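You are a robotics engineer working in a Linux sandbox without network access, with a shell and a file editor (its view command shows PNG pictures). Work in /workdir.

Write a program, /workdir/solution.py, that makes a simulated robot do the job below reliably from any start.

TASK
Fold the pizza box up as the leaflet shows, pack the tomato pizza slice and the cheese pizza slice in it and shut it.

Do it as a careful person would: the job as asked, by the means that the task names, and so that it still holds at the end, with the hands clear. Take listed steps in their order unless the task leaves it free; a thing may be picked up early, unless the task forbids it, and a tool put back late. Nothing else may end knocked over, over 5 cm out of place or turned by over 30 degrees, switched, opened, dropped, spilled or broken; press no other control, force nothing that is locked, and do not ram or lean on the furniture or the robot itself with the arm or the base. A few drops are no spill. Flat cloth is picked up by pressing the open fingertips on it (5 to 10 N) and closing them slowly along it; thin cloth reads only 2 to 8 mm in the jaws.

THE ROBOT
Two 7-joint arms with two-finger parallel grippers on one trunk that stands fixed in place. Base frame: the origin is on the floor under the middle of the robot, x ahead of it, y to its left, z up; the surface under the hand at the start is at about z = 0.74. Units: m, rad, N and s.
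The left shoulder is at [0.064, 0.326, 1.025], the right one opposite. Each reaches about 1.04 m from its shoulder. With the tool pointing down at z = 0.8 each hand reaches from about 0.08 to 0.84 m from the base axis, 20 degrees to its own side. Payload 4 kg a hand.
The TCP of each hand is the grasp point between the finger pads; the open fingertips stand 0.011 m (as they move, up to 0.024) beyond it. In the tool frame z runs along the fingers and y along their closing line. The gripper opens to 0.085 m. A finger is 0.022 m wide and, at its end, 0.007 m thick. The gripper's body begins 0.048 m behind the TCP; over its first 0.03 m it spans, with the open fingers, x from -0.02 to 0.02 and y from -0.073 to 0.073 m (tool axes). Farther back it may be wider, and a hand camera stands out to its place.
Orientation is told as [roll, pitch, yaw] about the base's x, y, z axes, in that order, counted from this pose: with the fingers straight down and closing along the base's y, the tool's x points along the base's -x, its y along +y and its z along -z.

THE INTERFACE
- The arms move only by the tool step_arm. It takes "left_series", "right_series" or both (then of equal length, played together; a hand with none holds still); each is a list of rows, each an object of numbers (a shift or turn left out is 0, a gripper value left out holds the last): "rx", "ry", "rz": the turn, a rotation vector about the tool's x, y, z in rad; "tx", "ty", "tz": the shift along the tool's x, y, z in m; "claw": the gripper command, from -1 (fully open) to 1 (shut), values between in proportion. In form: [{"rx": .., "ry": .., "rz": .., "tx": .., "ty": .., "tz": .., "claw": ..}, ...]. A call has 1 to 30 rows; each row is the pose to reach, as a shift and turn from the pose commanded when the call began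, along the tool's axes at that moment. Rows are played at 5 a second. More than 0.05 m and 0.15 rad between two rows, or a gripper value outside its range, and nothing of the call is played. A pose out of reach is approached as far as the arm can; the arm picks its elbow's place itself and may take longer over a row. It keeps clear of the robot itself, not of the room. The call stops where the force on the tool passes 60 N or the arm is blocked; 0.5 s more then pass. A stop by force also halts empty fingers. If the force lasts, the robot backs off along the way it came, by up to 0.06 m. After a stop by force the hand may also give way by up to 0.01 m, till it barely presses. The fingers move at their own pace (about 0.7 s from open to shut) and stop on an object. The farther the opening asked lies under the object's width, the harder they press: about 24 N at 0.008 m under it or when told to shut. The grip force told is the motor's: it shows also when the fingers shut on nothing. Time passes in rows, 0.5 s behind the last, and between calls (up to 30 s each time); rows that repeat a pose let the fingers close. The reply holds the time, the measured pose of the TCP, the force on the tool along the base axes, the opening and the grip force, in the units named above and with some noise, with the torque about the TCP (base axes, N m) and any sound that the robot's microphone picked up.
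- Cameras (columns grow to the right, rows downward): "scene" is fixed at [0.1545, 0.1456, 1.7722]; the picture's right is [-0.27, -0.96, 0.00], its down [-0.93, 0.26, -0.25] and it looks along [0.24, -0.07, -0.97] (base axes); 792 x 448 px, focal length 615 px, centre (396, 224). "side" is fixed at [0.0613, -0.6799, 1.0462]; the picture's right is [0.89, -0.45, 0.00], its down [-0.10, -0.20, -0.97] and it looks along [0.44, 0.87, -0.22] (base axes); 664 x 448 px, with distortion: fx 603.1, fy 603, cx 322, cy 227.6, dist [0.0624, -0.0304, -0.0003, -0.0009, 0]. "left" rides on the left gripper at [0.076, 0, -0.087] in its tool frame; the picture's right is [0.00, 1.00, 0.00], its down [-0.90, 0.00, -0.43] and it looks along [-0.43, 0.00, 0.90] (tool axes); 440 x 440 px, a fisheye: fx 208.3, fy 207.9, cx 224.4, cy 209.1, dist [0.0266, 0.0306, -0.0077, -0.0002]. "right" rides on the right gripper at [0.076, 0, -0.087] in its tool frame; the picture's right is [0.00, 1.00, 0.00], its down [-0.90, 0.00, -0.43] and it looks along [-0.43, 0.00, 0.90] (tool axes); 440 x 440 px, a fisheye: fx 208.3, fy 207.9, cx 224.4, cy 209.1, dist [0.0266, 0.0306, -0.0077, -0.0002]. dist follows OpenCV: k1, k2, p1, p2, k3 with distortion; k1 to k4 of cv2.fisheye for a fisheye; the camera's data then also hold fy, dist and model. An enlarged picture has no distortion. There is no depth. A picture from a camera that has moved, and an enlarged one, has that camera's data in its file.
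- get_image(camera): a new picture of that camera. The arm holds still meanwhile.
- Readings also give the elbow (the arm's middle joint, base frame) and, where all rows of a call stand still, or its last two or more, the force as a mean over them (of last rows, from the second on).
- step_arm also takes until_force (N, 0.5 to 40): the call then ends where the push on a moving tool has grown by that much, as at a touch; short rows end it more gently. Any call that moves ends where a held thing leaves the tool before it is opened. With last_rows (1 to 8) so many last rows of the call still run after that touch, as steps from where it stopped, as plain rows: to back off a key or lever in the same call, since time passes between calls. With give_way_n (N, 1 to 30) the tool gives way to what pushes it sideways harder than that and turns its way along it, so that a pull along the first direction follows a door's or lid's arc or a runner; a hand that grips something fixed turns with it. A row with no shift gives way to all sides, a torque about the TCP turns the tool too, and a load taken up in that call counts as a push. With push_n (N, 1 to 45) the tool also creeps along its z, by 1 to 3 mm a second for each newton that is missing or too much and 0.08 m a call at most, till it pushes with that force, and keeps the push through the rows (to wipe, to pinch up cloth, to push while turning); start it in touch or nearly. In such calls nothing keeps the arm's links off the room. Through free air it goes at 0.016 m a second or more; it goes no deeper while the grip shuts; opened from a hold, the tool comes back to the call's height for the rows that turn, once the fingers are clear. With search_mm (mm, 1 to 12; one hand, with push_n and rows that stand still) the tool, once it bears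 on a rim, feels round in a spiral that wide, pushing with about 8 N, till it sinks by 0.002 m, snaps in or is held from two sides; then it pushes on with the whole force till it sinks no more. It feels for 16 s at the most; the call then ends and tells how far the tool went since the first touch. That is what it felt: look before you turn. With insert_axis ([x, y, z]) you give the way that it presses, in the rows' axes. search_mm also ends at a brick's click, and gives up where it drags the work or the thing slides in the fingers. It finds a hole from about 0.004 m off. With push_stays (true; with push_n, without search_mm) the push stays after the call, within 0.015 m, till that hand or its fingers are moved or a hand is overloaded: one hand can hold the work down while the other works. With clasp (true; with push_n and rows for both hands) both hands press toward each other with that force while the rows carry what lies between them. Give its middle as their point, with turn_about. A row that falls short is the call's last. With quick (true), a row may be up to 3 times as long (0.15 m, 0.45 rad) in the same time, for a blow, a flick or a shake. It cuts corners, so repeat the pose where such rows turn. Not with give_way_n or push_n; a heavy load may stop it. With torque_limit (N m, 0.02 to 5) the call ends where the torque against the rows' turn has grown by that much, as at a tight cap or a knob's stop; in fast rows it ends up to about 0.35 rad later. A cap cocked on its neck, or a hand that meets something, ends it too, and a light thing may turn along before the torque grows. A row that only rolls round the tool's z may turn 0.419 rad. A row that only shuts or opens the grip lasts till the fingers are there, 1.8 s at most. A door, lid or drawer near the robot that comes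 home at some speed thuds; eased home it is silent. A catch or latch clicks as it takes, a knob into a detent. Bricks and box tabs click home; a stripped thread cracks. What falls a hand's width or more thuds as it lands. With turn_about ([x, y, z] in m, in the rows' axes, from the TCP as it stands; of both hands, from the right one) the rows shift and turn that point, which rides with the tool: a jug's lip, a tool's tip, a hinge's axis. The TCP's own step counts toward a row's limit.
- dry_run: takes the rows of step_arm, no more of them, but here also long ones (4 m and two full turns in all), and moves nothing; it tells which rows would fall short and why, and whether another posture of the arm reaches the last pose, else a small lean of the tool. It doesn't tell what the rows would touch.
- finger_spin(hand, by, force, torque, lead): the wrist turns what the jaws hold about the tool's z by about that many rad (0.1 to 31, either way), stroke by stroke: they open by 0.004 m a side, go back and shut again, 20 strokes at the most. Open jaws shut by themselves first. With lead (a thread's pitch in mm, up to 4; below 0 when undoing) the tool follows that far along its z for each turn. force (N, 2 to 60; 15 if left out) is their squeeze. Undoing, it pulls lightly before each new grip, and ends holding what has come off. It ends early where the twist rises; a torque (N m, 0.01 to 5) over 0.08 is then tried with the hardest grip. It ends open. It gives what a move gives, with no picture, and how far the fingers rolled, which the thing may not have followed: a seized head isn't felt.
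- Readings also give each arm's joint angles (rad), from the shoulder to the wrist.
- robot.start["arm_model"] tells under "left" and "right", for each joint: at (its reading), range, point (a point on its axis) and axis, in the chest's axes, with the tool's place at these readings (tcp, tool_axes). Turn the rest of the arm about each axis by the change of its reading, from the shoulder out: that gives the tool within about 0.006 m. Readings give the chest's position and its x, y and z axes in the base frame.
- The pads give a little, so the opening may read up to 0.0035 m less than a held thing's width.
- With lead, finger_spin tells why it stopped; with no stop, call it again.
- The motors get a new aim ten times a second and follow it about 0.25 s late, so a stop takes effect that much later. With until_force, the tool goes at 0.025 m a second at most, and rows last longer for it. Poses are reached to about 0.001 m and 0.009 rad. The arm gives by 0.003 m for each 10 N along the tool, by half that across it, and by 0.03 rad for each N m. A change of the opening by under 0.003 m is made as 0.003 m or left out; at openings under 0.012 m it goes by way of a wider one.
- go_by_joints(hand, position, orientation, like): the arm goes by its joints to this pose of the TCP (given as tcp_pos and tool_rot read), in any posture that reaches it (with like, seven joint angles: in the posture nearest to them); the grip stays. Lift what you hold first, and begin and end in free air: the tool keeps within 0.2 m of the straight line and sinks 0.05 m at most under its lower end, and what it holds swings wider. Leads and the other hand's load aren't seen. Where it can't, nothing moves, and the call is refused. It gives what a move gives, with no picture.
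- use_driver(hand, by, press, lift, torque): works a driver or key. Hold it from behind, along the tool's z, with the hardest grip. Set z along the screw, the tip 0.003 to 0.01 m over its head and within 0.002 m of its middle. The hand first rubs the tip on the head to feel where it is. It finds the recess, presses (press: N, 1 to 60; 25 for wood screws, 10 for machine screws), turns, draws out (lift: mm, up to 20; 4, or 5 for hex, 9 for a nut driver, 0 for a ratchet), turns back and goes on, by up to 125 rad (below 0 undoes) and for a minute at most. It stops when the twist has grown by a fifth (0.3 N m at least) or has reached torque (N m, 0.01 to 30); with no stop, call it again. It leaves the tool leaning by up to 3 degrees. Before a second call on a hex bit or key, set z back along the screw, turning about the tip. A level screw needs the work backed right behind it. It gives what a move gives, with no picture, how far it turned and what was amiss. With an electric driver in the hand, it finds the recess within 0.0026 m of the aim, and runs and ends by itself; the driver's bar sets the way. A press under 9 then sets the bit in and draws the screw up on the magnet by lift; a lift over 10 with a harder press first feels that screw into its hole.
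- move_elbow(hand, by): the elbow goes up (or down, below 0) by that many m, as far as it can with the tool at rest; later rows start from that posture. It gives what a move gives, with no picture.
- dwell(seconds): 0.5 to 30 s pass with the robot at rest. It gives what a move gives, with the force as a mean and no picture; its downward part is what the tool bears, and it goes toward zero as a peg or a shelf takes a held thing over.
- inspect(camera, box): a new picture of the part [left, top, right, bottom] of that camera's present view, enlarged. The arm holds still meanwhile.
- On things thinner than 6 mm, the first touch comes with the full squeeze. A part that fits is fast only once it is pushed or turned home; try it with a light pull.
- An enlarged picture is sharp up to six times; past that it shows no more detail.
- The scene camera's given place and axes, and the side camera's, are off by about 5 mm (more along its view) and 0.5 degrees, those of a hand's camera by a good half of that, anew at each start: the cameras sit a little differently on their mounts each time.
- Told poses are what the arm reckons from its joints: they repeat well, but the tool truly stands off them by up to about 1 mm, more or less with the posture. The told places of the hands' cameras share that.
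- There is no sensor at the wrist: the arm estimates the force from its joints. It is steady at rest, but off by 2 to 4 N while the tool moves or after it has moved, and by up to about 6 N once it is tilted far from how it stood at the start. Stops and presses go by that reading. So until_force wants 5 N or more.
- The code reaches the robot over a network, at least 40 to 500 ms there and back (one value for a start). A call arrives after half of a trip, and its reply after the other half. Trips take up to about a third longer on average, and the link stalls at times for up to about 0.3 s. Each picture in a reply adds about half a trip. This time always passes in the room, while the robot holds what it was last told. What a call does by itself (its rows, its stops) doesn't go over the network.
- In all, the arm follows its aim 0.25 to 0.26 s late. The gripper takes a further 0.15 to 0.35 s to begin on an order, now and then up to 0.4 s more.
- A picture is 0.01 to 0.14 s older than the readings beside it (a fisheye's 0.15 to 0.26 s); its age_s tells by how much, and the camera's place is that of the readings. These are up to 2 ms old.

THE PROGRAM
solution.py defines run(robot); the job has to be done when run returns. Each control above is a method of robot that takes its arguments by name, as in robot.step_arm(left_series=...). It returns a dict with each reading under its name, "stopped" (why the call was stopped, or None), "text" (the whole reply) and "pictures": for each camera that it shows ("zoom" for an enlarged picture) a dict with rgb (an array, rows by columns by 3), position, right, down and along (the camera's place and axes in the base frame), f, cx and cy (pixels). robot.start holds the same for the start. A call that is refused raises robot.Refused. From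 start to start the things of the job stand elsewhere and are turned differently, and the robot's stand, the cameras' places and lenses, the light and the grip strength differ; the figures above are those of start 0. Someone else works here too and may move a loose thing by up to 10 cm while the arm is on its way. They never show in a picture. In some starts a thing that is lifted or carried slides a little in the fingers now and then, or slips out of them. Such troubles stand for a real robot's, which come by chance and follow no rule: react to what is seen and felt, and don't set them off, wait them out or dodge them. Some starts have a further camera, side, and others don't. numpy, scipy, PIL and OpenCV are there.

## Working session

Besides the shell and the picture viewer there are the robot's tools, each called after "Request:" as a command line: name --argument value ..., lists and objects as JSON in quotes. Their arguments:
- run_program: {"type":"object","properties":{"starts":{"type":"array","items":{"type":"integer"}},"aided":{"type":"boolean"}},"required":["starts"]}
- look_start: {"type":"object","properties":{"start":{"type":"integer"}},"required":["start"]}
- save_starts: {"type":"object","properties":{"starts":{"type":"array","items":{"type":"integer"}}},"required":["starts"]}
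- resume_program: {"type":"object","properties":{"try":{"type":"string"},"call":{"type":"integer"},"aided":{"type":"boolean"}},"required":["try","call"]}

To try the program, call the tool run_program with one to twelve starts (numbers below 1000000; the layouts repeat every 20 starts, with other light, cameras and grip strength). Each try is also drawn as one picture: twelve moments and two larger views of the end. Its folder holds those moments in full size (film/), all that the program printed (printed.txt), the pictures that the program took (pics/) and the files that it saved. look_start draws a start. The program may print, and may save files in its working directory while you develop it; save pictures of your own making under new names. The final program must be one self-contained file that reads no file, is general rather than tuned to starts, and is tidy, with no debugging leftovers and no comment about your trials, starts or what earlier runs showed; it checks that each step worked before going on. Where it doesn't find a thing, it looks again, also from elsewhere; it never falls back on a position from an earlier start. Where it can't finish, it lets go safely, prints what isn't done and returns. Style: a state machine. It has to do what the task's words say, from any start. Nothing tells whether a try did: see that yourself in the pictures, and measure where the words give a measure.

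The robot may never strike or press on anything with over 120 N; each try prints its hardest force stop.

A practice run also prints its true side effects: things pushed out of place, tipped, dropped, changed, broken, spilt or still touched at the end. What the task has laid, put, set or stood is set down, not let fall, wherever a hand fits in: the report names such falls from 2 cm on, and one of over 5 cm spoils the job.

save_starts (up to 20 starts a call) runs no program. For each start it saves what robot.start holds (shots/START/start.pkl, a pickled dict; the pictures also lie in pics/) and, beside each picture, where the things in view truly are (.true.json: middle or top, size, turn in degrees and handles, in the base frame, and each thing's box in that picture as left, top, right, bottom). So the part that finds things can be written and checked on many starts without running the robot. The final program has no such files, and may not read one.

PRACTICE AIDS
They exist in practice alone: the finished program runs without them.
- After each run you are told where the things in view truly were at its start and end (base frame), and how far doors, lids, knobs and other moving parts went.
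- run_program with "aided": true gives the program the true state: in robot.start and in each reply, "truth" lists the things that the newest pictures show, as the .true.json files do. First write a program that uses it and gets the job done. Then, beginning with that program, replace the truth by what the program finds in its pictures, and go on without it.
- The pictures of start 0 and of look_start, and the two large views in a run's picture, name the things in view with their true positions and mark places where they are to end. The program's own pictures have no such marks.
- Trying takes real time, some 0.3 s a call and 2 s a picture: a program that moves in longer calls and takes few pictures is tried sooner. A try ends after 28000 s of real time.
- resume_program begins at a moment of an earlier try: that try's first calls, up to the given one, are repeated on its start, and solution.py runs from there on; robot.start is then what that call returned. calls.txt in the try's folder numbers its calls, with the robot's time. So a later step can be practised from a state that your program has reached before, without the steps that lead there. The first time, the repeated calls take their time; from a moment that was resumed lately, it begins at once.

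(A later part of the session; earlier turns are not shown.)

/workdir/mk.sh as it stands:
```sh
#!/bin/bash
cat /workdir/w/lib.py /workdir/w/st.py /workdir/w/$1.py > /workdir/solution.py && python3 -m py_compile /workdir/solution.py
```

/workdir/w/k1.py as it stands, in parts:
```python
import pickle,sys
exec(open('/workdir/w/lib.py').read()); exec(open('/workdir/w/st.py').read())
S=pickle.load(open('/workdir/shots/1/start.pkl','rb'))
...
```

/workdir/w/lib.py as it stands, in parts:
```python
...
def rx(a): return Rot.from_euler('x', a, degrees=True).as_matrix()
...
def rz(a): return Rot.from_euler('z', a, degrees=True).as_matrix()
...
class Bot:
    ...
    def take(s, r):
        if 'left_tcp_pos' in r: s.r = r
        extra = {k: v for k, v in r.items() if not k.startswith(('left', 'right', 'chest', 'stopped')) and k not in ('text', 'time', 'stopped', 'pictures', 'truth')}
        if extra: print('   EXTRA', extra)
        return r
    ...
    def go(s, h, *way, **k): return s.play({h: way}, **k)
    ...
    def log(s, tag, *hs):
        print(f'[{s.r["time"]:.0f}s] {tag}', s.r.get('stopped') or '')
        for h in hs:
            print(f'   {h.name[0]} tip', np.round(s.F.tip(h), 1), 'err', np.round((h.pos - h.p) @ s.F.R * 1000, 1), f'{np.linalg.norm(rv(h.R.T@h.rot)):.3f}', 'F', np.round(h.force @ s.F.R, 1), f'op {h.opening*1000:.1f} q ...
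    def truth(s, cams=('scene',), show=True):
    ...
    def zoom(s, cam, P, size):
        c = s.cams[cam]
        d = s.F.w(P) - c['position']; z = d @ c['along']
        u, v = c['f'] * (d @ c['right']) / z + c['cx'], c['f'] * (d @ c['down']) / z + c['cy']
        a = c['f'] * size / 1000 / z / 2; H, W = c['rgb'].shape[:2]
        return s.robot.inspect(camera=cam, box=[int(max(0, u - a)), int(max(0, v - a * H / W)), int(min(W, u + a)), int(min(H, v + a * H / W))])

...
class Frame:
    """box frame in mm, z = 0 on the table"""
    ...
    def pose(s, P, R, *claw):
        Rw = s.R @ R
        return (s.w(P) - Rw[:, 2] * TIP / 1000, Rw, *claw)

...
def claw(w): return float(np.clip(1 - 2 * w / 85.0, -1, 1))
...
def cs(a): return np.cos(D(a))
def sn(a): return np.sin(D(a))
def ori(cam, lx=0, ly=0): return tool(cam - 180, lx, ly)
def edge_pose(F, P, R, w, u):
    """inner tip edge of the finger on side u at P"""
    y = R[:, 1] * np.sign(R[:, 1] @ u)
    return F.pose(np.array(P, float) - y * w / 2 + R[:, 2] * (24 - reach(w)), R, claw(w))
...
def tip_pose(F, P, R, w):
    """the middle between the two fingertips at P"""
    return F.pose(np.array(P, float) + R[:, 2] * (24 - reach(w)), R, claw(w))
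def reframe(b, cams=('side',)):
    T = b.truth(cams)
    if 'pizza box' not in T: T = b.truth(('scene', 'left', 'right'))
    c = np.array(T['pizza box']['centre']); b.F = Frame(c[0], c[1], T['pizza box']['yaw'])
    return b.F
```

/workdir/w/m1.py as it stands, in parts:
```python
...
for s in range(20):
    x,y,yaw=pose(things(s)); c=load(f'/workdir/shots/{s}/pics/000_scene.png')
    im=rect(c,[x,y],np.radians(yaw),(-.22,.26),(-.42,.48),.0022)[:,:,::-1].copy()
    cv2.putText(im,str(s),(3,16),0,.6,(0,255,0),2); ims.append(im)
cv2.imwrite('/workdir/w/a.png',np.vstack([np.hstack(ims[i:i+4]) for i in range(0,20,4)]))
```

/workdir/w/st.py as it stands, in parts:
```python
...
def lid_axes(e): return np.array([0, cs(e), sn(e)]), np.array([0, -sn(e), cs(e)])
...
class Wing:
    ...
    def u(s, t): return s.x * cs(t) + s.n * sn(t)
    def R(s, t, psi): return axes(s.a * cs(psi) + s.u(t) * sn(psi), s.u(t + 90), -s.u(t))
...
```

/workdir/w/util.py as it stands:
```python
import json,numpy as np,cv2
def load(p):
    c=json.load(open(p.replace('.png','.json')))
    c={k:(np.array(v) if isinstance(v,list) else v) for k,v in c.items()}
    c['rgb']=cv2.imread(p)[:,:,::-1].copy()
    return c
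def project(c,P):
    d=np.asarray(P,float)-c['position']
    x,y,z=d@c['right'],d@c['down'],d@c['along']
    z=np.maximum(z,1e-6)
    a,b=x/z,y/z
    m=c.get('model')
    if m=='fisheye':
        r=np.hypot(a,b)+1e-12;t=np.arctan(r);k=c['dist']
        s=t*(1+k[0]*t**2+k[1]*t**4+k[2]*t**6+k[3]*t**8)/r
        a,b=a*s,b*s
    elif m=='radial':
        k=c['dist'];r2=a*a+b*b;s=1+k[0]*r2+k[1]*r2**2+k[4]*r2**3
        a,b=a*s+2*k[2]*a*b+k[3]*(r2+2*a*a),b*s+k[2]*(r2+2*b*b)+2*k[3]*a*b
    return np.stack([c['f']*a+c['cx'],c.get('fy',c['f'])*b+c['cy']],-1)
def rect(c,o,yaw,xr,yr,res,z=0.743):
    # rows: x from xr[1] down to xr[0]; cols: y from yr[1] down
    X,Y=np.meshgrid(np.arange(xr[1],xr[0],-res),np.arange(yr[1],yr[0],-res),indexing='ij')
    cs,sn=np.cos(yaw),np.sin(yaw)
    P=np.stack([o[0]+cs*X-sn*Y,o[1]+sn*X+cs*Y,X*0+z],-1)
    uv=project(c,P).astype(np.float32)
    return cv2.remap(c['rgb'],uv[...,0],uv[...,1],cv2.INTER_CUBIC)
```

Request:
resume_program --try "033_start1" --call 175 --aided true

```text
start 1: the program ran to its end; ended at 331 s after 12 calls; force stops 0; side effects: none; picture: runs/036_start1/film.png
truly, at the start (base frame, m): pizza box middle [0.409, 0.178, 0.741], turned 0.0 degrees; tomato pizza slice middle [0.425, -0.104, 0.757], turned 1.0 degrees; pizza box inside top [0.409, 0.18, 0.743], turned 0.0 degrees; cheese pizza slice middle [0.513, -0.103, 0.757], turned 1.0 degrees; clear pane middle [0.473, -0.25, 0.794], turned 0.0 degrees; pizza box right side middle [0.515, 0.177, 0.741], turned to 0.0 degrees (shut 90.0, open 0.0); pizza box right back ear middle [0.516, 0.288, 0.741], turned to 0.0 degrees (shut 90.0, open 0.0); pizza box back wall middle [0.41, 0.289, 0.741], turned to -0.0 degrees (shut 90.0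, open 0.0); pizza box right front ear middle [0.514, 0.065, 0.741], turned to -0.0 degrees (shut 90.0, open 0.0); pizza board middle [0.469, -0.103, 0.744], turned -89.0 degrees; pizza box front wall middle [0.408, 0.068, 0.741], turned to -0.0 degrees (shut 90.0, open 0.0); yellow sign middle [0.473, -0.31, 0.765], turned 0.0 degrees; pane holder middle [0.473, -0.28, 0.752], turned 0.0 degrees; leaflet middle [0.783, 0.156, 0.873], turned -104.0 degrees; pizza box wall top middle [0.408, 0.04, 0.741], turned to 0.0 degrees (shut 90.0, open 0.0); pizza box right lid wing middle [0.507, 0.397, 0.741], turned to 0.0 degrees (shut 90.0, open 0.0)
truly, at the end (base frame, m): pizza box middle [0.504, 0.179, 0.741], turned 33.0 degrees; tomato pizza slice middle [0.425, -0.104, 0.757], turned 1.0 degrees; pizza box inside top [0.503, 0.18, 0.743], turned 33.0 degrees; cheese pizza slice middle [0.513, -0.103, 0.757], turned 1.0 degrees; pizza box wall top middle [0.55, 0.109, 0.789], turned to 91.3 degrees (shut 90.0, open 0.0); pizza box right front ear middle [0.594, 0.138, 0.766], turned to 89.6 degrees (shut 90.0, open 0.0); pizza box front wall middle [0.552, 0.106, 0.766], turned to 89.4 degrees (shut 90.0, open 0.0); pizza box inner wall middle [0.548, 0.112, 0.766], turned to 87.8 degrees (shut 90.0, open 0.0); pizza box left front ear middle [0.506, 0.081, 0.766], turned to 89.6 degrees (shut 90.0, open 0.0); pizza box right side middle [0.572, 0.224, 0.766], turned to 89.7 degrees (shut 90.0, open 0.0); pizza box left side middle [0.436, 0.134, 0.766], turned to 89.7 degrees (shut 90.0, open 0.0); leaflet middle [0.783, 0.156, 0.873], turned -104.0 degrees; pizza box right back ear middle [0.504, 0.28, 0.766], turned to 86.9 degrees (shut 90.0, open 0.0); pizza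 box left back ear middle [0.412, 0.22, 0.766], turned to 87.5 degrees (shut 90.0, open 0.0); pizza box back wall middle [0.444, 0.272, 0.741], turned to 0.0 degrees (shut 90.0, open 0.0); pizza board middle [0.469, -0.103, 0.744], turned -89.0 degrees
truly, parts that move: pizza box right side turns from 90 (shut) to 0 (open) degrees: 0 at the start, 0 to 89.7 on the way, 89.7 at the end; pizza box right back ear turns from 90 (shut) to 0 (open) degrees: 0 at the start, 0 to 87 on the way, 86.9 at the end; pizza box back wall turns from 90 (shut) to 0 (open) degrees: -0 at the start, -0.1 to -0 on the way, 0 at the end; pizza box right front ear turns from 90 (shut) to 0 (open) degrees: -0 at the start, -0 to 89.6 on the way, 89.6 at the end; pizza box front wall turns from 90 (shut) to 0 (open) degrees: -0 at the start, -0 to 89.6 on the way, 89.4 at the end; pizza box wall top turns from 90 (shut) to 0 (open) degrees: 0 at the start, 0 to 93.1 on the way, 91.3 at the end; pizza box right lid wing turns from 90 (shut) to 0 (open) degrees: 0 at the start, 0 to 0 on the way, 0 at the end; pizza box inner wall turns from 90 (shut) to 0 (open) degrees: 86.1 at the start, 86.1 to 87.8 on the way, 87.8 at the end
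   TRUTH ([0.415, 0.179, 0.742], -1.0, 0) fw=89 iw=86 lbe=88 ls=90 rbe=87 rs=90 wt=93
[322s] moved 
   l tip [110.7 -80.8  17.4] err [-0.7  0.4 -0.4] 0.003 F [-2.1  1.7  0.2] op 9.6 q [-0.1  1.1 -1.1  1.6 -2.  -1.2  1.9]
   TRUTH ([0.484, 0.18, 0.742], 0.0, 0) fw=90 iw=88 lbe=88 ls=90 rbe=87 rs=90 wt=93
[327s] moved 
   l tip [169.2 -44.6  17.4] err [-0.5  0.4 -0.4] 0.005 F [-0.5 -0.4 -1. ] op 9.6 q [-0.1  1.1 -1.   1.4 -2.1 -1.2  1.5]
   TRUTH ([0.504, 0.179, 0.742], 33.0, 0) fw=90 iw=88 lbe=88 lfe=90 ls=90 rbe=87 rfe=90 rs=90 wt=93
   TRUTH ([0.504, 0.179, 0.741], 33.0, 0) fw=89 iw=88 lbe=88 lfe=90 ls=90 rbe=87 rfe=90 rs=90 wt=91
```

```bash
cd /workdir
cat > w/m2.py <<'E'
import sys; sys.path.insert(0,'/workdir/w')
from util import *; from lay import *
ims=[]
lo,hi=int(sys.argv[1]),int(sys.argv[2])
for s in range(lo,hi):
    c=load(f'/workdir/shots/{s}/pics/000_scene.png')
    res=0.0022
    im=rect(c,(0,0),0,(0.14,0.80),(-0.42,0.75),res,0.741)[:,:,::-1].copy()
    px=lambda x,y:(int((0.75-y)/res),int((0.80-x)/res))
    for x in (0.2,0.4,0.6): cv2.line(im,px(x,0.75),px(x,-.42),(0,255,0),1)
    for y in (-0.2,0,0.2,0.4,0.6): cv2.line(im,px(.14,y),px(.8,y),(0,255,0),1)
    cv2.putText(im,str(s),(4,18),0,.7,(0,0,255),2); ims.append(im)
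while len(ims)%3: ims.append(ims[0]*0)
cv2.imwrite('/workdir/w/a.png',np.vstack([np.hstack(ims[i:i+3]) for i in range(0,len(ims),3)]))
E
python3 w/m2.py 0 12 && cp w/a.png w/b.png && python3 w/m2.py 12 20
```

```text
(no output)
```

View /workdir/w/b.png

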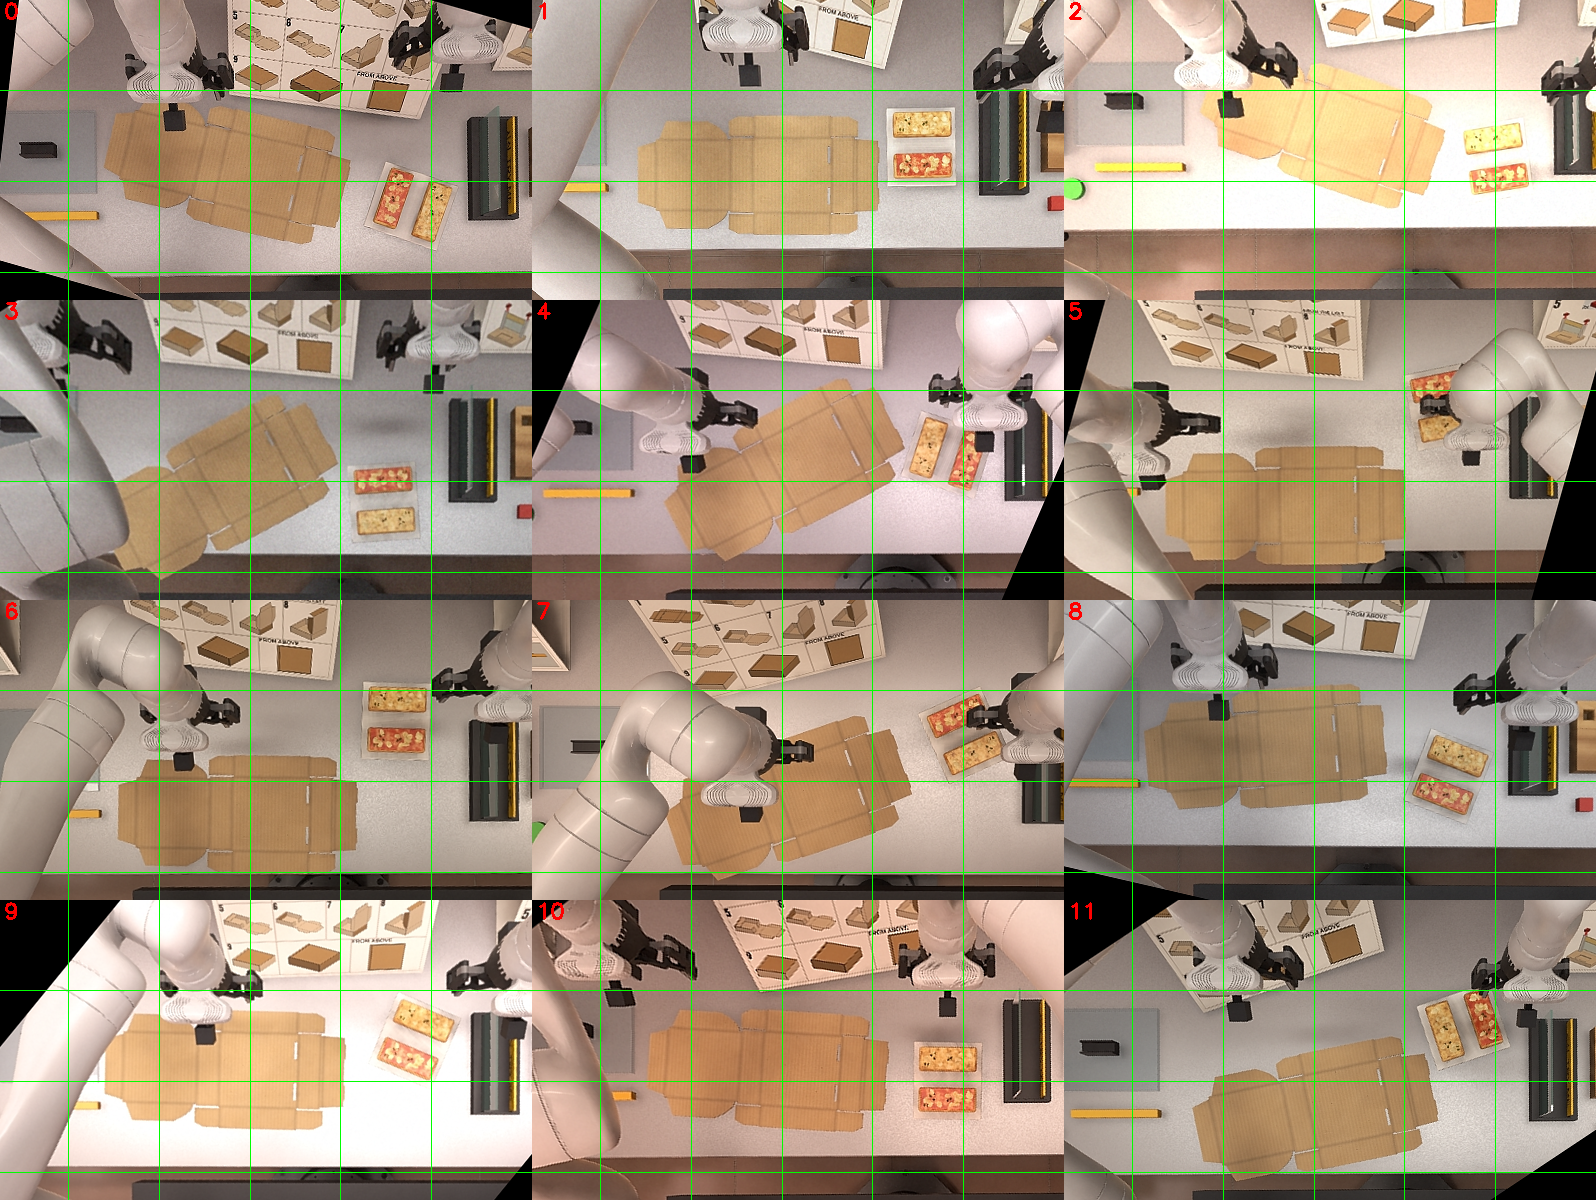

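View /workdir/w/a.png

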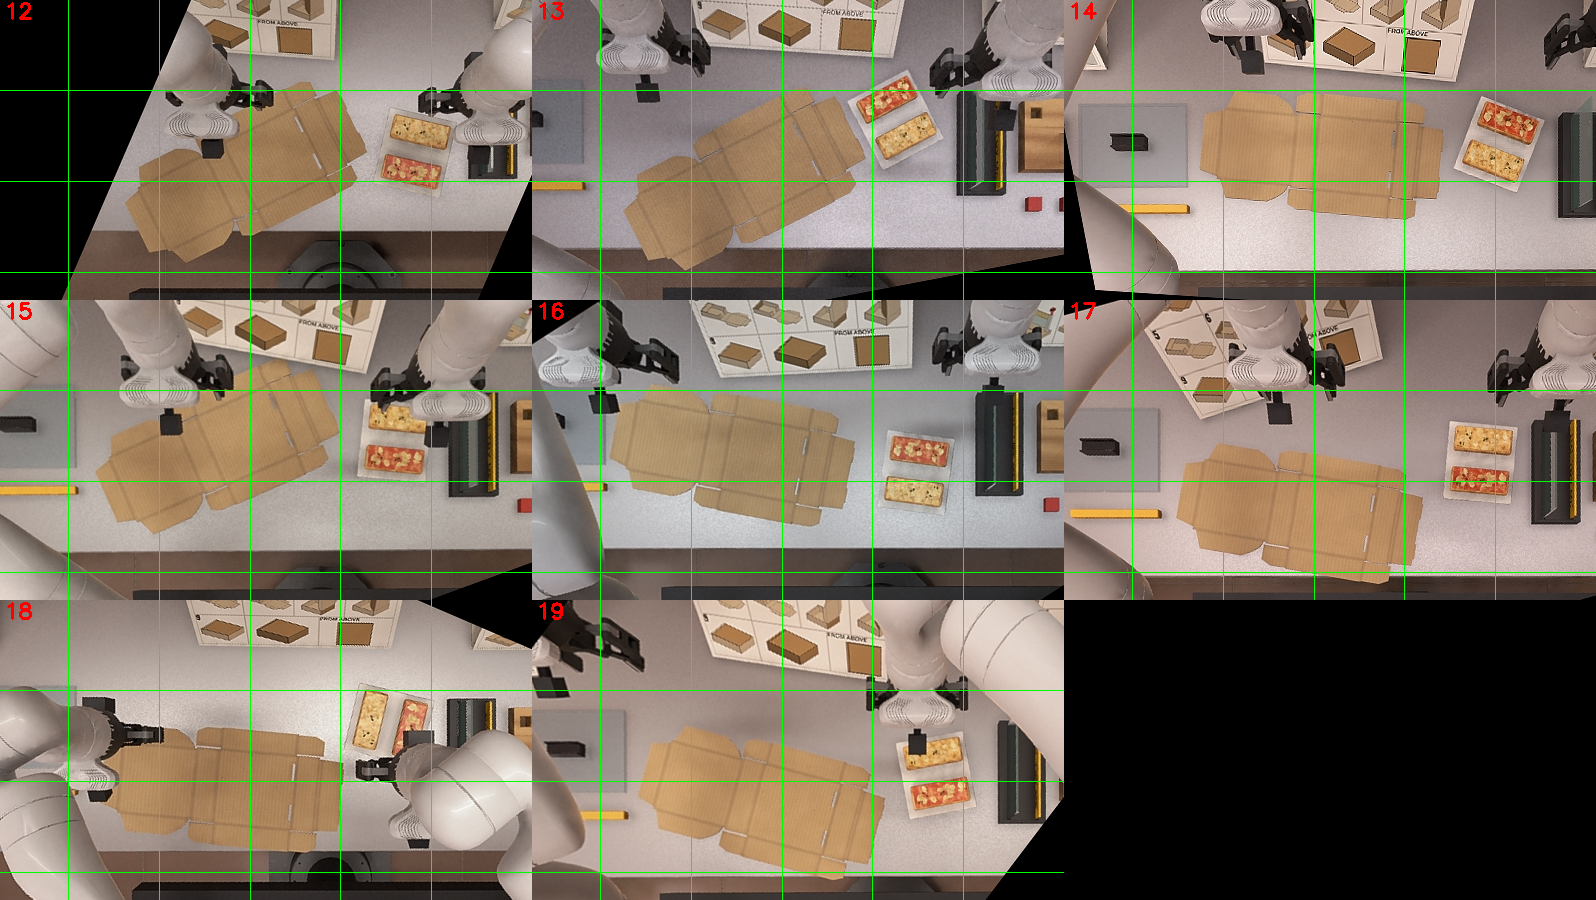

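```bash
cd /workdir
cat >> w/st.py <<'E'

def fold_panel(b, h, cam, u, hinge, dp, v1, v2, top, dwell=10, lean=(0, 0)):
    """u outward, hinge its distance along u, v1/v2 points on the centre line for strut and arc"""
    F = b.F; w = 50; R1 = ori(cam, 6 * u[0], 6 * u[1]); R2 = ori(cam, 6 * u[0] + lean[0], 6 * u[1] + lean[1])
    P = lambda d, z: edge_pose(F, np.r_[v1, z] + u * (hinge + d), R1, w, u)
    Q = lambda d, z: edge_pose(F, np.r_[v2, z] + u * (hinge + d), R2, w, u)
    b.go(h, P(dp + 6, 70))
    for k in range(3):
        b.go(h, P(dp + 6, 8)); b.go(h, P(dp + 5, -1.8), P(dp - 14, -1.8), v=.004); b.log('strut', h)
        b.go(h, *[P((dp - 13) * cs(t), (dp - 3) * sn(t) - 2) for t in range(4, 41, 4)])
        e = (h.pos - h.p) @ F.R @ u * 1000
        b.log('arc', h); b.truth(('side',))
        b.go(h, P(dp + 6, 26))
        if e > 3: break
    b.go(h, Q(dp + 6, 14)); b.go(h, Q(dp + 5, 3), Q(dp - 8, 3), v=.005)
    r = lambda t: dp - 8 - min(t, 90) / 30
    arc = lambda t: Q(r(t) * cs(t) + 1.5 * sn(t), 1.5 + r(t) * sn(t) + 1.5 * (t > 120))
    b.go(h, *[arc(t) for t in np.linspace(8, top, 28)], hold=2); b.log('pressed', h)
    if dwell: b.take(b.robot.dwell(seconds=dwell))
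    b.truth(('side', 'scene'))
    b.go(h, *[arc(t) for t in np.linspace(top, min(85, top - 40), 6)[1:]], Q(15, 70)); b.truth(('side', 'scene'))

def hold_lid(b, h, x, y, R, depth=16):
    F = b.F; s = y - 86.5
    P = lambda e, dz=0: tip_pose(F, [x, 86.5 + s * cs(e), 3 + s * sn(e) + dz], R, 0)
    p, _, c = P(50)
    b.go(h, (np.r_[h.p[:2], max(p[2], h.p[2])], h.R, c), (np.r_[p[:2], max(p[2], h.p[2])], R, c), P(50))
    b.go(h, *[P(e) for e in np.linspace(45, 3, 12)]); b.go(h, P(0, -depth), v=.005); b.log('hold', h)
    T = b.truth(('side', 'scene', 'left', 'right'))
    c = np.array(T['pizza box lid']['centre']); yaw = T['pizza box']['yaw']
    c = c - rz(yaw) @ Y * 0.2163; b.F = Frame(c[0], c[1], yaw); print('   frame shift', F.b(b.F.o), yaw)
    return lambda: (b.go(h, P(0), *[P(e) for e in np.linspace(5, 50, 10)]), b.go(h, (h.p + Z * 0.03, h.R)))
E
cat > w/e17.py <<'E'
def run(robot):
    b = Bot(robot); L, R = b.L, b.Rr
    F = reframe(b)
    b.go(R, F.pose([-120, -250, 150], ori(180)))
    h = L; Rr = ori(0); P = np.array([40, -83.2, 18.0])
    b.go(h, tip_pose(F, P + Z * 70, Rr, 35)); b.go(h, tip_pose(F, P, Rr, 35), v=.02); b.go(h, tip_pose(F, P, Rr, 0), hold=3)
    F = b.F = Frame(0.41, 0.115, 0); C = np.array([0, 86.5, 0])
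    at = lambda t: tip_pose(F, C + rx(-t) @ (P - C), rx(-t) @ Rr, 0)
    b.go(h, at(0), v=.015, w=.05)
    b.go(h, *[at(t) for t in np.linspace(5, 85, 15)], hold=3); b.take(robot.dwell(seconds=10))
    b.go(h, *[at(t) for t in np.linspace(85, 0, 15)[1:]], hold=1)
    b.go(h, tip_pose(F, P, Rr, 35), hold=3); b.go(h, tip_pose(F, P + Z * 80, Rr, 35))
    b.go(L, F.pose([100, 0, 200], ori(90)), F.pose([140, 240, 200], ori(90), claw(50))); F = reframe(b)
    b.go(R, F.pose([-50, -50, 150], ori(-90)))
    free = hold_lid(b, R, -50, 205, ori(-90, 0, -15))
    fold_panel(b, L, 90, X, 77.2, 40, (0, 205), (0, 264), 178)
    b.go(L, b.F.pose([120, 290, 200], ori(90))); free()
    b.go(R, F.pose([-130, 100, 150], ori(-90), claw(50))); F = reframe(b)
    free = hold_lid(b, L, 32, 235, ori(90, 0, 18))
    fold_panel(b, R, -90, -X, 77.2, 40, (0, 208), (0, 200), 178, lean=(0, -14))
    b.go(R, b.F.pose([-60, 40, 200], ori(-90))); free()
    b.go(L, F.pose([0, 340, 220], ori(0), claw(50))); F = reframe(b)
    free = hold_lid(b, R, 0, 170, ori(-90, 0, -15))
    fold_panel(b, L, 0, Y, 298, 40, (0, 0), (0, 0), 112)
    b.go(L, b.F.pose([0, 360, 220], ori(0))); free()
    b.go(R, b.F.pose([-60, -140, 200], ori(-90))); F = reframe(b)
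    b.zoom('side', [0, 150, 80], 450)
E
./mk.sh e17
```

```text
(no output)
```

Request:
resume_program --try "033_start1" --call 175 --aided true

```text
start 1: the program ran to its end; ended at 498 s after 96 calls; force stops 0; side effects: none; picture: runs/037_start1/film.png
truly, at the start (base frame, m): pizza box middle [0.409, 0.178, 0.741], turned 0.0 degrees; tomato pizza slice middle [0.425, -0.104, 0.757], turned 1.0 degrees; pizza box inside top [0.409, 0.18, 0.743], turned 0.0 degrees; cheese pizza slice middle [0.513, -0.103, 0.757], turned 1.0 degrees; clear pane middle [0.473, -0.25, 0.794], turned 0.0 degrees; pizza box right side middle [0.515, 0.177, 0.741], turned to 0.0 degrees (shut 90.0, open 0.0); pizza box right back ear middle [0.516, 0.288, 0.741], turned to 0.0 degrees (shut 90.0, open 0.0); pizza box back wall middle [0.41, 0.289, 0.741], turned to -0.0 degrees (shut 90.0, open 0.0); pizza box right front ear middle [0.514, 0.065, 0.741], turned to -0.0 degrees (shut 90.0, open 0.0); pizza board middle [0.469, -0.103, 0.744], turned -89.0 degrees; pizza box front wall middle [0.408, 0.068, 0.741], turned to -0.0 degrees (shut 90.0, open 0.0); yellow sign middle [0.473, -0.31, 0.765], turned 0.0 degrees; pane holder middle [0.473, -0.28, 0.752], turned 0.0 degrees; leaflet middle [0.783, 0.156, 0.873], turned -104.0 degrees; pizza box wall top middle [0.408, 0.04, 0.741], turned to 0.0 degrees (shut 90.0, open 0.0); pizza box right lid wing middle [0.507, 0.397, 0.741], turned to 0.0 degrees (shut 90.0, open 0.0)
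truly, at the end (base frame, m): pizza box middle [0.41, 0.117, 0.741], turned 0.0 degrees; tomato pizza slice middle [0.425, -0.104, 0.757], turned 1.0 degrees; pizza box inside top [0.41, 0.119, 0.743], turned 0.0 degrees; cheese pizza slice middle [0.513, -0.103, 0.757], turned 1.0 degrees; pizza box lid flap middle [0.41, 0.39, 0.86], turned to 63.0 degrees (shut 90.0, open 0.0); pizza box wall top middle [0.409, 0.034, 0.79], turned to 90.4 degrees (shut 90.0, open 0.0); pizza box front wall middle [0.409, 0.031, 0.766], turned to 89.4 degrees (shut 90.0, open 0.0); pizza box inner wall middle [0.409, 0.038, 0.766], turned to 88.7 degrees (shut 90.0, open 0.0); pizza box right front ear middle [0.462, 0.034, 0.766], turned to 89.6 degrees (shut 90.0, open 0.0); pizza box lid middle [0.41, 0.318, 0.803], turned to -1.2 degrees (shut 90.0, open 0.0); pizza box left lid wing middle [0.337, 0.313, 0.82], turned to 103.2 degrees (shut 90.0, open 0.0); pizza box right lid wing middle [0.483, 0.313, 0.82], turned to 102.1 degrees (shut 90.0, open 0.0); pizza box left side middle [0.328, 0.118, 0.766], turned to 89.6 degrees (shut 90.0, open 0.0); pizza board middle [0.469, -0.103, 0.744], turned -89.0 degrees; pizza box right side middle [0.491, 0.117, 0.766], turned to 89.6 degrees (shut 90.0, open 0.0); pizza box left back ear middle [0.355, 0.202, 0.766], turned to 86.8 degrees (shut 90.0, open 0.0)
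truly, parts that move: pizza box right side turns from 90 (shut) to 0 (open) degrees: 0 at the start, 0 to 89.7 on the way, 89.6 at the end; pizza box right back ear turns from 90 (shut) to 0 (open) degrees: 0 at the start, 0 to 89.2 on the way, 86.3 at the end; pizza box back wall turns from 90 (shut) to 0 (open) degrees: -0 at the start, -0.1 to 83.8 on the way, 28.9 at the end; pizza box right front ear turns from 90 (shut) to 0 (open) degrees: -0 at the start, -0 to 89.6 on the way, 89.6 at the end; pizza box front wall turns from 90 (shut) to 0 (open) degrees: -0 at the start, -0 to 90.5 on the way, 89.4 at the end; pizza box wall top turns from 90 (shut) to 0 (open) degrees: 0 at the start, 0 to 93.1 on the way, 90.4 at the end; pizza box right lid wing turns from 90 (shut) to 0 (open) degrees: 0 at the start, 0 to 170.4 on the way, 102.1 at the end; pizza box inner wall turns from 90 (shut) to 0 (open) degrees: 86.1 at the start, 86.1 to 88.7 on the way, 88.7 at the end
e=86 rlw=170 rs=90 wt=91
   TRUTH ([0.409, 0.131, 0.787], 0.0, 32) bw=32 fw=89 iw=88 lbe=87 ls=90 rbe=86 rlw=102 rs=90 wt=91
   TRUTH ([0.409, 0.117, 0.741], 0.0, 0) bw=29 fw=89 iw=88 lbe=87 ls=90 l=-1 rbe=86 rlw=102 rs=90 wt=91
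[407s] hold 
   l tip [ 31.4 235.1   5.3] err [-0.6 -0.1 18.6] 0.011 F [-10.8   1.3  45.1] op 0.0 q [-0.9  0.9 -0.9  2.  -2.4 -0.7  1.2]
   TRUTH ([0.409, 0.129, 0.784], 0.0, 29) bw=29 fw=89 iw=88 lbe=87 lfe=90 ls=90 rbe=86 rlw=102 rs=90 wt=91
   frame shift [0.  0.7 0. ] 0.0
[413s] strut 
   r tip [-90.7 208.5  -0.7] err [-12.2   0.5   1.6] 0.023 F [-12.8  -1.1   4.1] op 51.6 q [ 1.   1.3 -0.9  0.6 -2.2 -1.4  0.1]
[415s] arc 
   r tip [-84.7 208.9  19.4] err [-11.5   0.9  -1.9] 0.021 F [-11.4  -0.2   0.5] op 51.6 q [ 1.   1.3 -0.9  0.6 -2.2 -1.4  0.1]
   TRUTH ([0.409, 0.129, 0.784], 0.0, 29) bw=29 iw=89 lbe=87 lfe=90 llw=31 ls=90 rbe=86 rlw=102 rs=90 wt=91
[427s] pressed 
   r tip [-24.  201.3   8.3] err [-0.8  0.8  4.8] 0.007 F [-0.3 -1.5  6.9] op 50.4 q [ 0.8  1.3 -1.   1.  -2.1 -1.  -0. ]
   TRUTH ([0.409, 0.129, 0.784], 0.0, 29) bw=29 iw=89 lbe=87 lfe=90 llw=172 ls=90 rbe=86 rlw=102 rs=90 wt=90
   TRUTH ([0.409, 0.129, 0.784], 0.0, 29) bw=29 iw=89 lbe=87 lfe=90 llw=103 ls=90 rbe=86 rlw=102 rs=90 wt=90
   TRUTH ([0.409, 0.117, 0.741], 0.0, 0) bw=29 fw=89 iw=89 lbe=87 lfe=90 llw=103 ls=90 l=-1 rbe=86 rlw=102 wt=90
[458s] hold 
   r tip [  0.3 170.5   5.1] err [ 0.2  0.5 18.3] 0.006 F [-4.8 -8.3 25.6] op 0.0 q [ 0.6  1.3 -1.   1.  -2.1 -1.   0.1]
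   TRUTH ([0.409, 0.129, 0.784], 0.0, 29) bw=29 fw=89 iw=89 lbe=87 llw=103 ls=90 rbe=86 rlw=102 rs=90 wt=90
   frame shift [1.  0.7 0. ] 0.0
[463s] strut 
   l tip [ -0.9 310.6  -0.9] err [-0.9 11.1  1.4] 0.028 F [-2.1 18.6 -0.1] op 52.0 q [-1.1  1.2 -1.3  2.1 -1.9 -1.1  2.3]
[466s] arc 
   l tip [ -0.9 301.5  24.8] err [-0.9  7.4  3.5] 0.027 F [-4.  10.3  5. ] op 51.6 q [-1.1  1.1 -1.4  2.1 -1.9 -1.1  2.3]
   TRUTH ([0.409, 0.129, 0.784], 0.0, 29) bw=29 fw=89 iw=89 lbe=87 llw=103 ls=90 lf=40 rbe=86 rlw=102 rs=90 wt=90
[476s] pressed 
   l tip [ -0.9 264.7  29.9] err [-0.9  1.2  2. ] 0.009 F [-1.   3.8  0.8] op 50.4 q [-1.   1.1 -1.4  2.1 -1.9 -1.1  2.2]
   TRUTH ([0.41, 0.129, 0.784], 0.0, 29) bw=29 fw=89 iw=89 lbe=87 llw=103 ls=90 lf=108 rbe=86 rlw=102 rs=90 wt=90
   TRUTH ([0.41, 0.129, 0.784], 0.0, 29) bw=29 fw=89 iw=89 lbe=87 llw=103 ls=90 lf=63 rbe=86 rlw=102 rs=90 wt=90
   TRUTH ([0.41, 0.117, 0.741], 0.0, 0) fw=89 iw=89 lbe=87 llw=103 ls=90 l=-1 lf=63 rfe=90 rlw=102 rs=90 wt=90
```

```bash
cd /workdir
tail -3 runs/037_start1/calls.txt
cat > w/e18.py <<'E'
def run(robot):
    b = Bot(robot); L, R = b.L, b.Rr
    F = reframe(b)
    b.go(R, F.pose([-200, -150, 200], ori(-90)))
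    T = b.truth(('scene', 'right'))
    for name, x in (('cheese pizza slice', 37), ('tomato pizza slice', -37)):
        e = T[name]; G = Frame(e['centre'][0], e['centre'][1], e['yaw'], 0.748); Rr = ori(-90)
        b.go(R, tip_pose(G, [0, 0, 120], Rr, 70)); b.go(R, tip_pose(G, [0, 0, 2], Rr, 70), v=.02)
        for w in (60, 56, 53, 50, 47):
            b.go(R, tip_pose(G, [0, 0, 2], Rr, w), hold=4); print(w, R.opening, b.r['right_gripper_force'])
            if w < 55 and b.r['right_gripper_force'] > 2: break
        b.go(R, tip_pose(G, [0, 0, 90], Rr, w), v=.015, hold=3); print(w, R.opening, b.r['right_gripper_force'], R.force, b.truth(('right',))[name])
        b.go(R, tip_pose(F, [x, 2, 100], Rr, w), v=.025); print(b.truth(('right',))[name])
        b.go(R, tip_pose(F, [x, 2, 20], Rr, w), v=.02); b.go(R, tip_pose(F, [x, 2, 5], Rr, w), v=.005, hold=2); b.log('down', R); print(b.truth(('right',))[name])
        b.go(R, tip_pose(F, [x, 2, 5], Rr, 58), hold=4); b.log('open', R)
        b.go(R, tip_pose(F, [x, 2, 120], Rr, 58), v=.02); print(b.truth(('right',))[name])
E
./mk.sh e18
```

```text
269 497.5 s step_arm
270 497.6 s get_image
271 497.8 s inspect
```

Request:
resume_program --try "037_start1" --call 271 --aided true

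```text
start 1: the program ran to its end; ended at 551 s after 38 calls; force stops 0; side effects: none; picture: runs/038_start1/film.png
truly, at the start (base frame, m): pizza box middle [0.409, 0.178, 0.741], turned 0.0 degrees; tomato pizza slice middle [0.425, -0.104, 0.757], turned 1.0 degrees; pizza box inside top [0.409, 0.18, 0.743], turned 0.0 degrees; cheese pizza slice middle [0.513, -0.103, 0.757], turned 1.0 degrees; clear pane middle [0.473, -0.25, 0.794], turned 0.0 degrees; pizza box right side middle [0.515, 0.177, 0.741], turned to 0.0 degrees (shut 90.0, open 0.0); pizza box right back ear middle [0.516, 0.288, 0.741], turned to 0.0 degrees (shut 90.0, open 0.0); pizza box back wall middle [0.41, 0.289, 0.741], turned to -0.0 degrees (shut 90.0, open 0.0); pizza box right front ear middle [0.514, 0.065, 0.741], turned to -0.0 degrees (shut 90.0, open 0.0); pizza board middle [0.469, -0.103, 0.744], turned -89.0 degrees; pizza box front wall middle [0.408, 0.068, 0.741], turned to -0.0 degrees (shut 90.0, open 0.0); yellow sign middle [0.473, -0.31, 0.765], turned 0.0 degrees; pane holder middle [0.473, -0.28, 0.752], turned 0.0 degrees; leaflet middle [0.783, 0.156, 0.873], turned -104.0 degrees; pizza box wall top middle [0.408, 0.04, 0.741], turned to 0.0 degrees (shut 90.0, open 0.0); pizza box right lid wing middle [0.507, 0.397, 0.741], turned to 0.0 degrees (shut 90.0, open 0.0)
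truly, at the end (base frame, m): pizza box middle [0.41, 0.117, 0.741], turned 0.0 degrees; tomato pizza slice middle [0.371, 0.119, 0.752], turned 0.0 degrees; pizza box inside top [0.41, 0.119, 0.743], turned 0.0 degrees; cheese pizza slice middle [0.445, 0.119, 0.752], turned 0.0 degrees; pizza box left side middle [0.328, 0.117, 0.766], turned to 89.2 degrees (shut 90.0, open 0.0); pizza box wall top middle [0.41, 0.033, 0.79], turned to 90.4 degrees (shut 90.0, open 0.0); pizza box left back ear middle [0.355, 0.202, 0.766], turned to 86.8 degrees (shut 90.0, open 0.0); pizza box inner wall middle [0.41, 0.037, 0.766], turned to 88.8 degrees (shut 90.0, open 0.0); pizza box front wall middle [0.41, 0.03, 0.766], turned to 89.4 degrees (shut 90.0, open 0.0); pizza box lid flap middle [0.41, 0.389, 0.862], turned to 63.0 degrees (shut 90.0, open 0.0); pizza box right side middle [0.492, 0.117, 0.766], turned to 89.2 degrees (shut 90.0, open 0.0); pizza box right front ear middle [0.463, 0.034, 0.766], turned to 89.6 degrees (shut 90.0, open 0.0); pizza box right back ear middle [0.465, 0.202, 0.766], turned to 86.3 degrees (shut 90.0, open 0.0); pizza box back wall middle [0.41, 0.225, 0.753], turned to 29.6 degrees (shut 90.0, open 0.0); pizza box left lid wing middle [0.337, 0.311, 0.821], turned to 103.2 degrees (shut 90.0, open 0.0); pizza box lid middle [0.41, 0.317, 0.804], turned to -1.4 degrees (shut 90.0, open 0.0)
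truly, parts that move: pizza box right side turns from 90 (shut) to 0 (open) degrees: 0 at the start, 0 to 89.7 on the way, 89.2 at the end; pizza box right back ear turns from 90 (shut) to 0 (open) degrees: 0 at the start, 0 to 89.2 on the way, 86.3 at the end; pizza box back wall turns from 90 (shut) to 0 (open) degrees: -0 at the start, -0.1 to 83.8 on the way, 29.6 at the end; pizza box right front ear turns from 90 (shut) to 0 (open) degrees: -0 at the start, -0 to 89.6 on the way, 89.6 at the end; pizza box front wall turns from 90 (shut) to 0 (open) degrees: -0 at the start, -0 to 90.5 on the way, 89.4 at the end; pizza box wall top turns from 90 (shut) to 0 (open) degrees: 0 at the start, 0 to 93.1 on the way, 90.4 at the end; pizza box right lid wing turns from 90 (shut) to 0 (open) degrees: 0 at the start, 0 to 170.4 on the way, 102 at the end; pizza box inner wall turns from 90 (shut) to 0 (open) degrees: 86.1 at the start, 86.1 to 88.8 on the way, 88.8 at the end
 'yaw': 1.0, 'tilt': 0, 'foot_top_z': [0.836, 0.854]}
   TRUTH ([0.41, 0.117, 0.741], 0.0, 0) bw=29 fw=89 iw=89 lbe=87 ls=90 l=-1 lf=63 rbe=86 rfe=90 rlw=102 rs=90 wt=90
{'name': 'cheese pizza slice', 'centre': [0.446, 0.12, 0.846], 'size': [0.052, 0.125, 0.018], 'yaw': 0.0, 'tilt': 0, 'foot_top_z': [0.836, 0.855]}
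[522s] down 
   r tip [37.6  2.2  5.8] err [0.4 0.2 3.4] 0.009 F [ 0.9 -1.4  6.3] op 47.2 q [ 0.4  1.2 -1.   1.3 -2.1 -1.2  0.1]
   TRUTH ([0.41, 0.118, 0.742], 0.0, 1) bw=29 fw=89 iw=89 lbe=87 ls=90 l=-1 lf=63 rbe=86 rfe=90 rlw=102 rs=90 wt=90
{'name': 'cheese pizza slice', 'centre': [0.448, 0.12, 0.755], 'size': [0.052, 0.125, 0.018], 'yaw': 0.0, 'tilt': 0, 'foot_top_z': [0.745, 0.764]}
[523s] open 
   r tip [37.   2.6  3.5] err [-0.3  0.6  3.4] 0.012 F [1.2 0.7 5.6] op 58.0 q [ 0.4  1.2 -1.   1.3 -2.1 -1.2  0.1]
   TRUTH ([0.414, 0.117, 0.741], 0.0, 0) bw=30 fw=89 iw=89 lbe=87 ls=90 l=-1 lf=63 rbe=86 rfe=90 rlw=102 rs=89 wt=90
{'name': 'cheese pizza slice', 'centre': [0.449, 0.12, 0.752], 'size': [0.052, 0.125, 0.018], 'yaw': 0.0, 'tilt': 0, 'foot_top_z': [0.743, 0.761]}
60 0.06 0.0
56 0.056 0.0
53 0.0528 0.0
50 0.0504 0.8
47 0.0468 2.4
   TRUTH ([0.414, 0.117, 0.741], 0.0, 0) fw=89 iw=89 llw=103 l=-1 lf=63 rfe=90 rlw=102 wt=90
47 0.0468 1.8 [ 1.1 -0.3 -1. ] {'name': 'tomato pizza slice', 'centre': [0.424, -0.103, 0.845], 'size': [0.052, 0.125, 0.018], 'yaw': 1.0, 'tilt': 0, 'foot_top_z': [0.836, 0.854]}
   TRUTH ([0.414, 0.117, 0.741], 0.0, 0) bw=30 fw=89 iw=89 lbe=87 llw=103 ls=90 l=-1 lf=63 rbe=86 rfe=90 rs=89 wt=90
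{'name': 'tomato pizza slice', 'centre': [0.373, 0.119, 0.847], 'size': [0.052, 0.125, 0.018], 'yaw': 0.0, 'tilt': 0, 'foot_top_z': [0.838, 0.856]}
[547s] down 
   r tip [-36.9   1.9   7.9] err [ 0.1 -0.1  5.5] 0.006 F [0.6 1.1 8.9] op 47.2 q [ 0.5  1.1 -1.   1.4 -2.1 -1.1 -0.1]
   TRUTH ([0.414, 0.117, 0.741], 0.0, 0) bw=30 fw=89 iw=89 lbe=87 llw=103 ls=90 l=-1 lf=63 rbe=86 rfe=90 rs=89 wt=90
{'name': 'tomato pizza slice', 'centre': [0.373, 0.119, 0.757], 'size': [0.052, 0.125, 0.018], 'yaw': 0.0, 'tilt': 0, 'foot_top_z': [0.748, 0.766]}
[549s] open 
   r tip [-35.5   1.6   5.3] err [ 1.7 -0.4  5.2] 0.007 F [3.8 0.  8. ] op 58.0 q [ 0.5  1.1 -1.   1.4 -2.1 -1.1 -0.1]
   TRUTH ([0.41, 0.117, 0.741], 0.0, 0) bw=30 fw=89 iw=89 lbe=87 llw=103 ls=89 l=-1 lf=63 rbe=86 rfe=90 rs=89 wt=90
{'name': 'tomato pizza slice', 'centre': [0.371, 0.119, 0.752], 'size': [0.052, 0.125, 0.018], 'yaw': 0.0, 'tilt': 0, 'foot_top_z': [0.743, 0.761]}
```

```bash
cd /workdir
tail -1 runs/038_start1/calls.txt
cat >> w/st.py <<'E'

def lid_point(E, s, off):
    beta = min(90, 0.9 * E + 3); a, n = lid_axes(E)
    return np.array([0, 86.5, 1.5]) + 48.1 * lid_axes(beta)[0] + a * s - n * (1.5 + off)

def close_lid(b, e_tuck=21, s_tuck=50):
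    F = b.F; L, R = b.L, b.Rr
    T = lambda tag, h=L: (b.log(tag, h), b.truth(('side', 'scene')))
    Rh = ori(-90, 0, -40)
    ball = lambda P, Rr, w=40: tip_pose(F, P + Rr[:, 2] * 9.5, Rr, w)
    b.go(R, ball(np.array([0, -110, 120]), Rh), ball(np.array([0, -84, 70]), Rh)); b.go(R, ball(np.array([0, -83, 60 - 8]), Rh), v=.004); T('hold', R)
    def push(E, s=145, off=9.5):
        Rr = ori(90, 0, np.interp(E, [95, 140], [25, 0]))
        if E < 65: return ball(lid_point(E, 163, 0) + Rr[:, 2] * 16 + Rr[:, 0] * 11 + Y * (off - 9.5), Rr)
        return ball(lid_point(E, s, off), Rr)
    p, Rr, c = push(20, off=30)
    b.go(L, (p + Z * 0.12, Rr, c), (p, Rr, c))
    b.go(L, *[push(E) for E in np.linspace(20, 90, 20)]); T('upright')
    b.go(L, *[push(E) for E in np.linspace(94, 130, 10)]); T('130')
    b.go(L, *[push(E, s) for E, s in zip(np.linspace(131, 142, 12), np.linspace(137, s_tuck, 12))]); T('142')
    b.zoom('side', [0, 0, 80], 350)
    Rt = ori(-90, 0, -15)
    b.go(R, ball(np.array([0, -90, 66]), Rh), ball(np.array([0, -130, 80]), Rt))
    b.go(L, *[push(E, s_tuck) for E in np.linspace(145, 180 - e_tuck, 6)], hold=2); T('tuck height')
    b.zoom('side', [0, 0, 80], 350)
    for y, z in ((-112, 72), (-100, 68), (-90, 64), (-80, 63)):
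        b.go(R, ball(np.array([0, y, z]), Rt), v=.005, hold=1); T(f'tuck {y}', R)
    b.zoom('side', [0, 0, 80], 350)
    for E in (164, 169, 174):
        b.go(L, push(E, s_tuck), v=.002, hold=2); T(f'down {E}')
    b.zoom('side', [0, 0, 80], 350)
    b.go(R, ball(np.array([0, -125, 70]), Rt), v=.01); T('away', R)
    b.go(L, push(183, s_tuck), v=.002, hold=2); T('down')
    b.go(L, F.pose([0, 38, 110], ori(90))); T('free')
    b.go(R, F.pose([0, -200, 150], ori(-90)))
    b.go(L, F.pose([0, -50, 110], ori(90)), F.pose([0, -50, 70], ori(90))); b.go(L, F.pose([0, -50, 46], ori(90)), v=.003, hold=2); T('pressed')
    b.take(b.robot.dwell(seconds=15))
    b.go(L, F.pose([0, -50, 130], ori(90)), v=.01); T('free')
    b.take(b.robot.dwell(seconds=30)); T('later')
    b.zoom('side', [0, 0, 50], 300)
E
cat > w/e19.py <<'E'
def run(robot):
    b = Bot(robot); L, R = b.L, b.Rr
    F = reframe(b)
    close_lid(b)
E
./mk.sh e19
```

```text
309 551.3 s get_image
```

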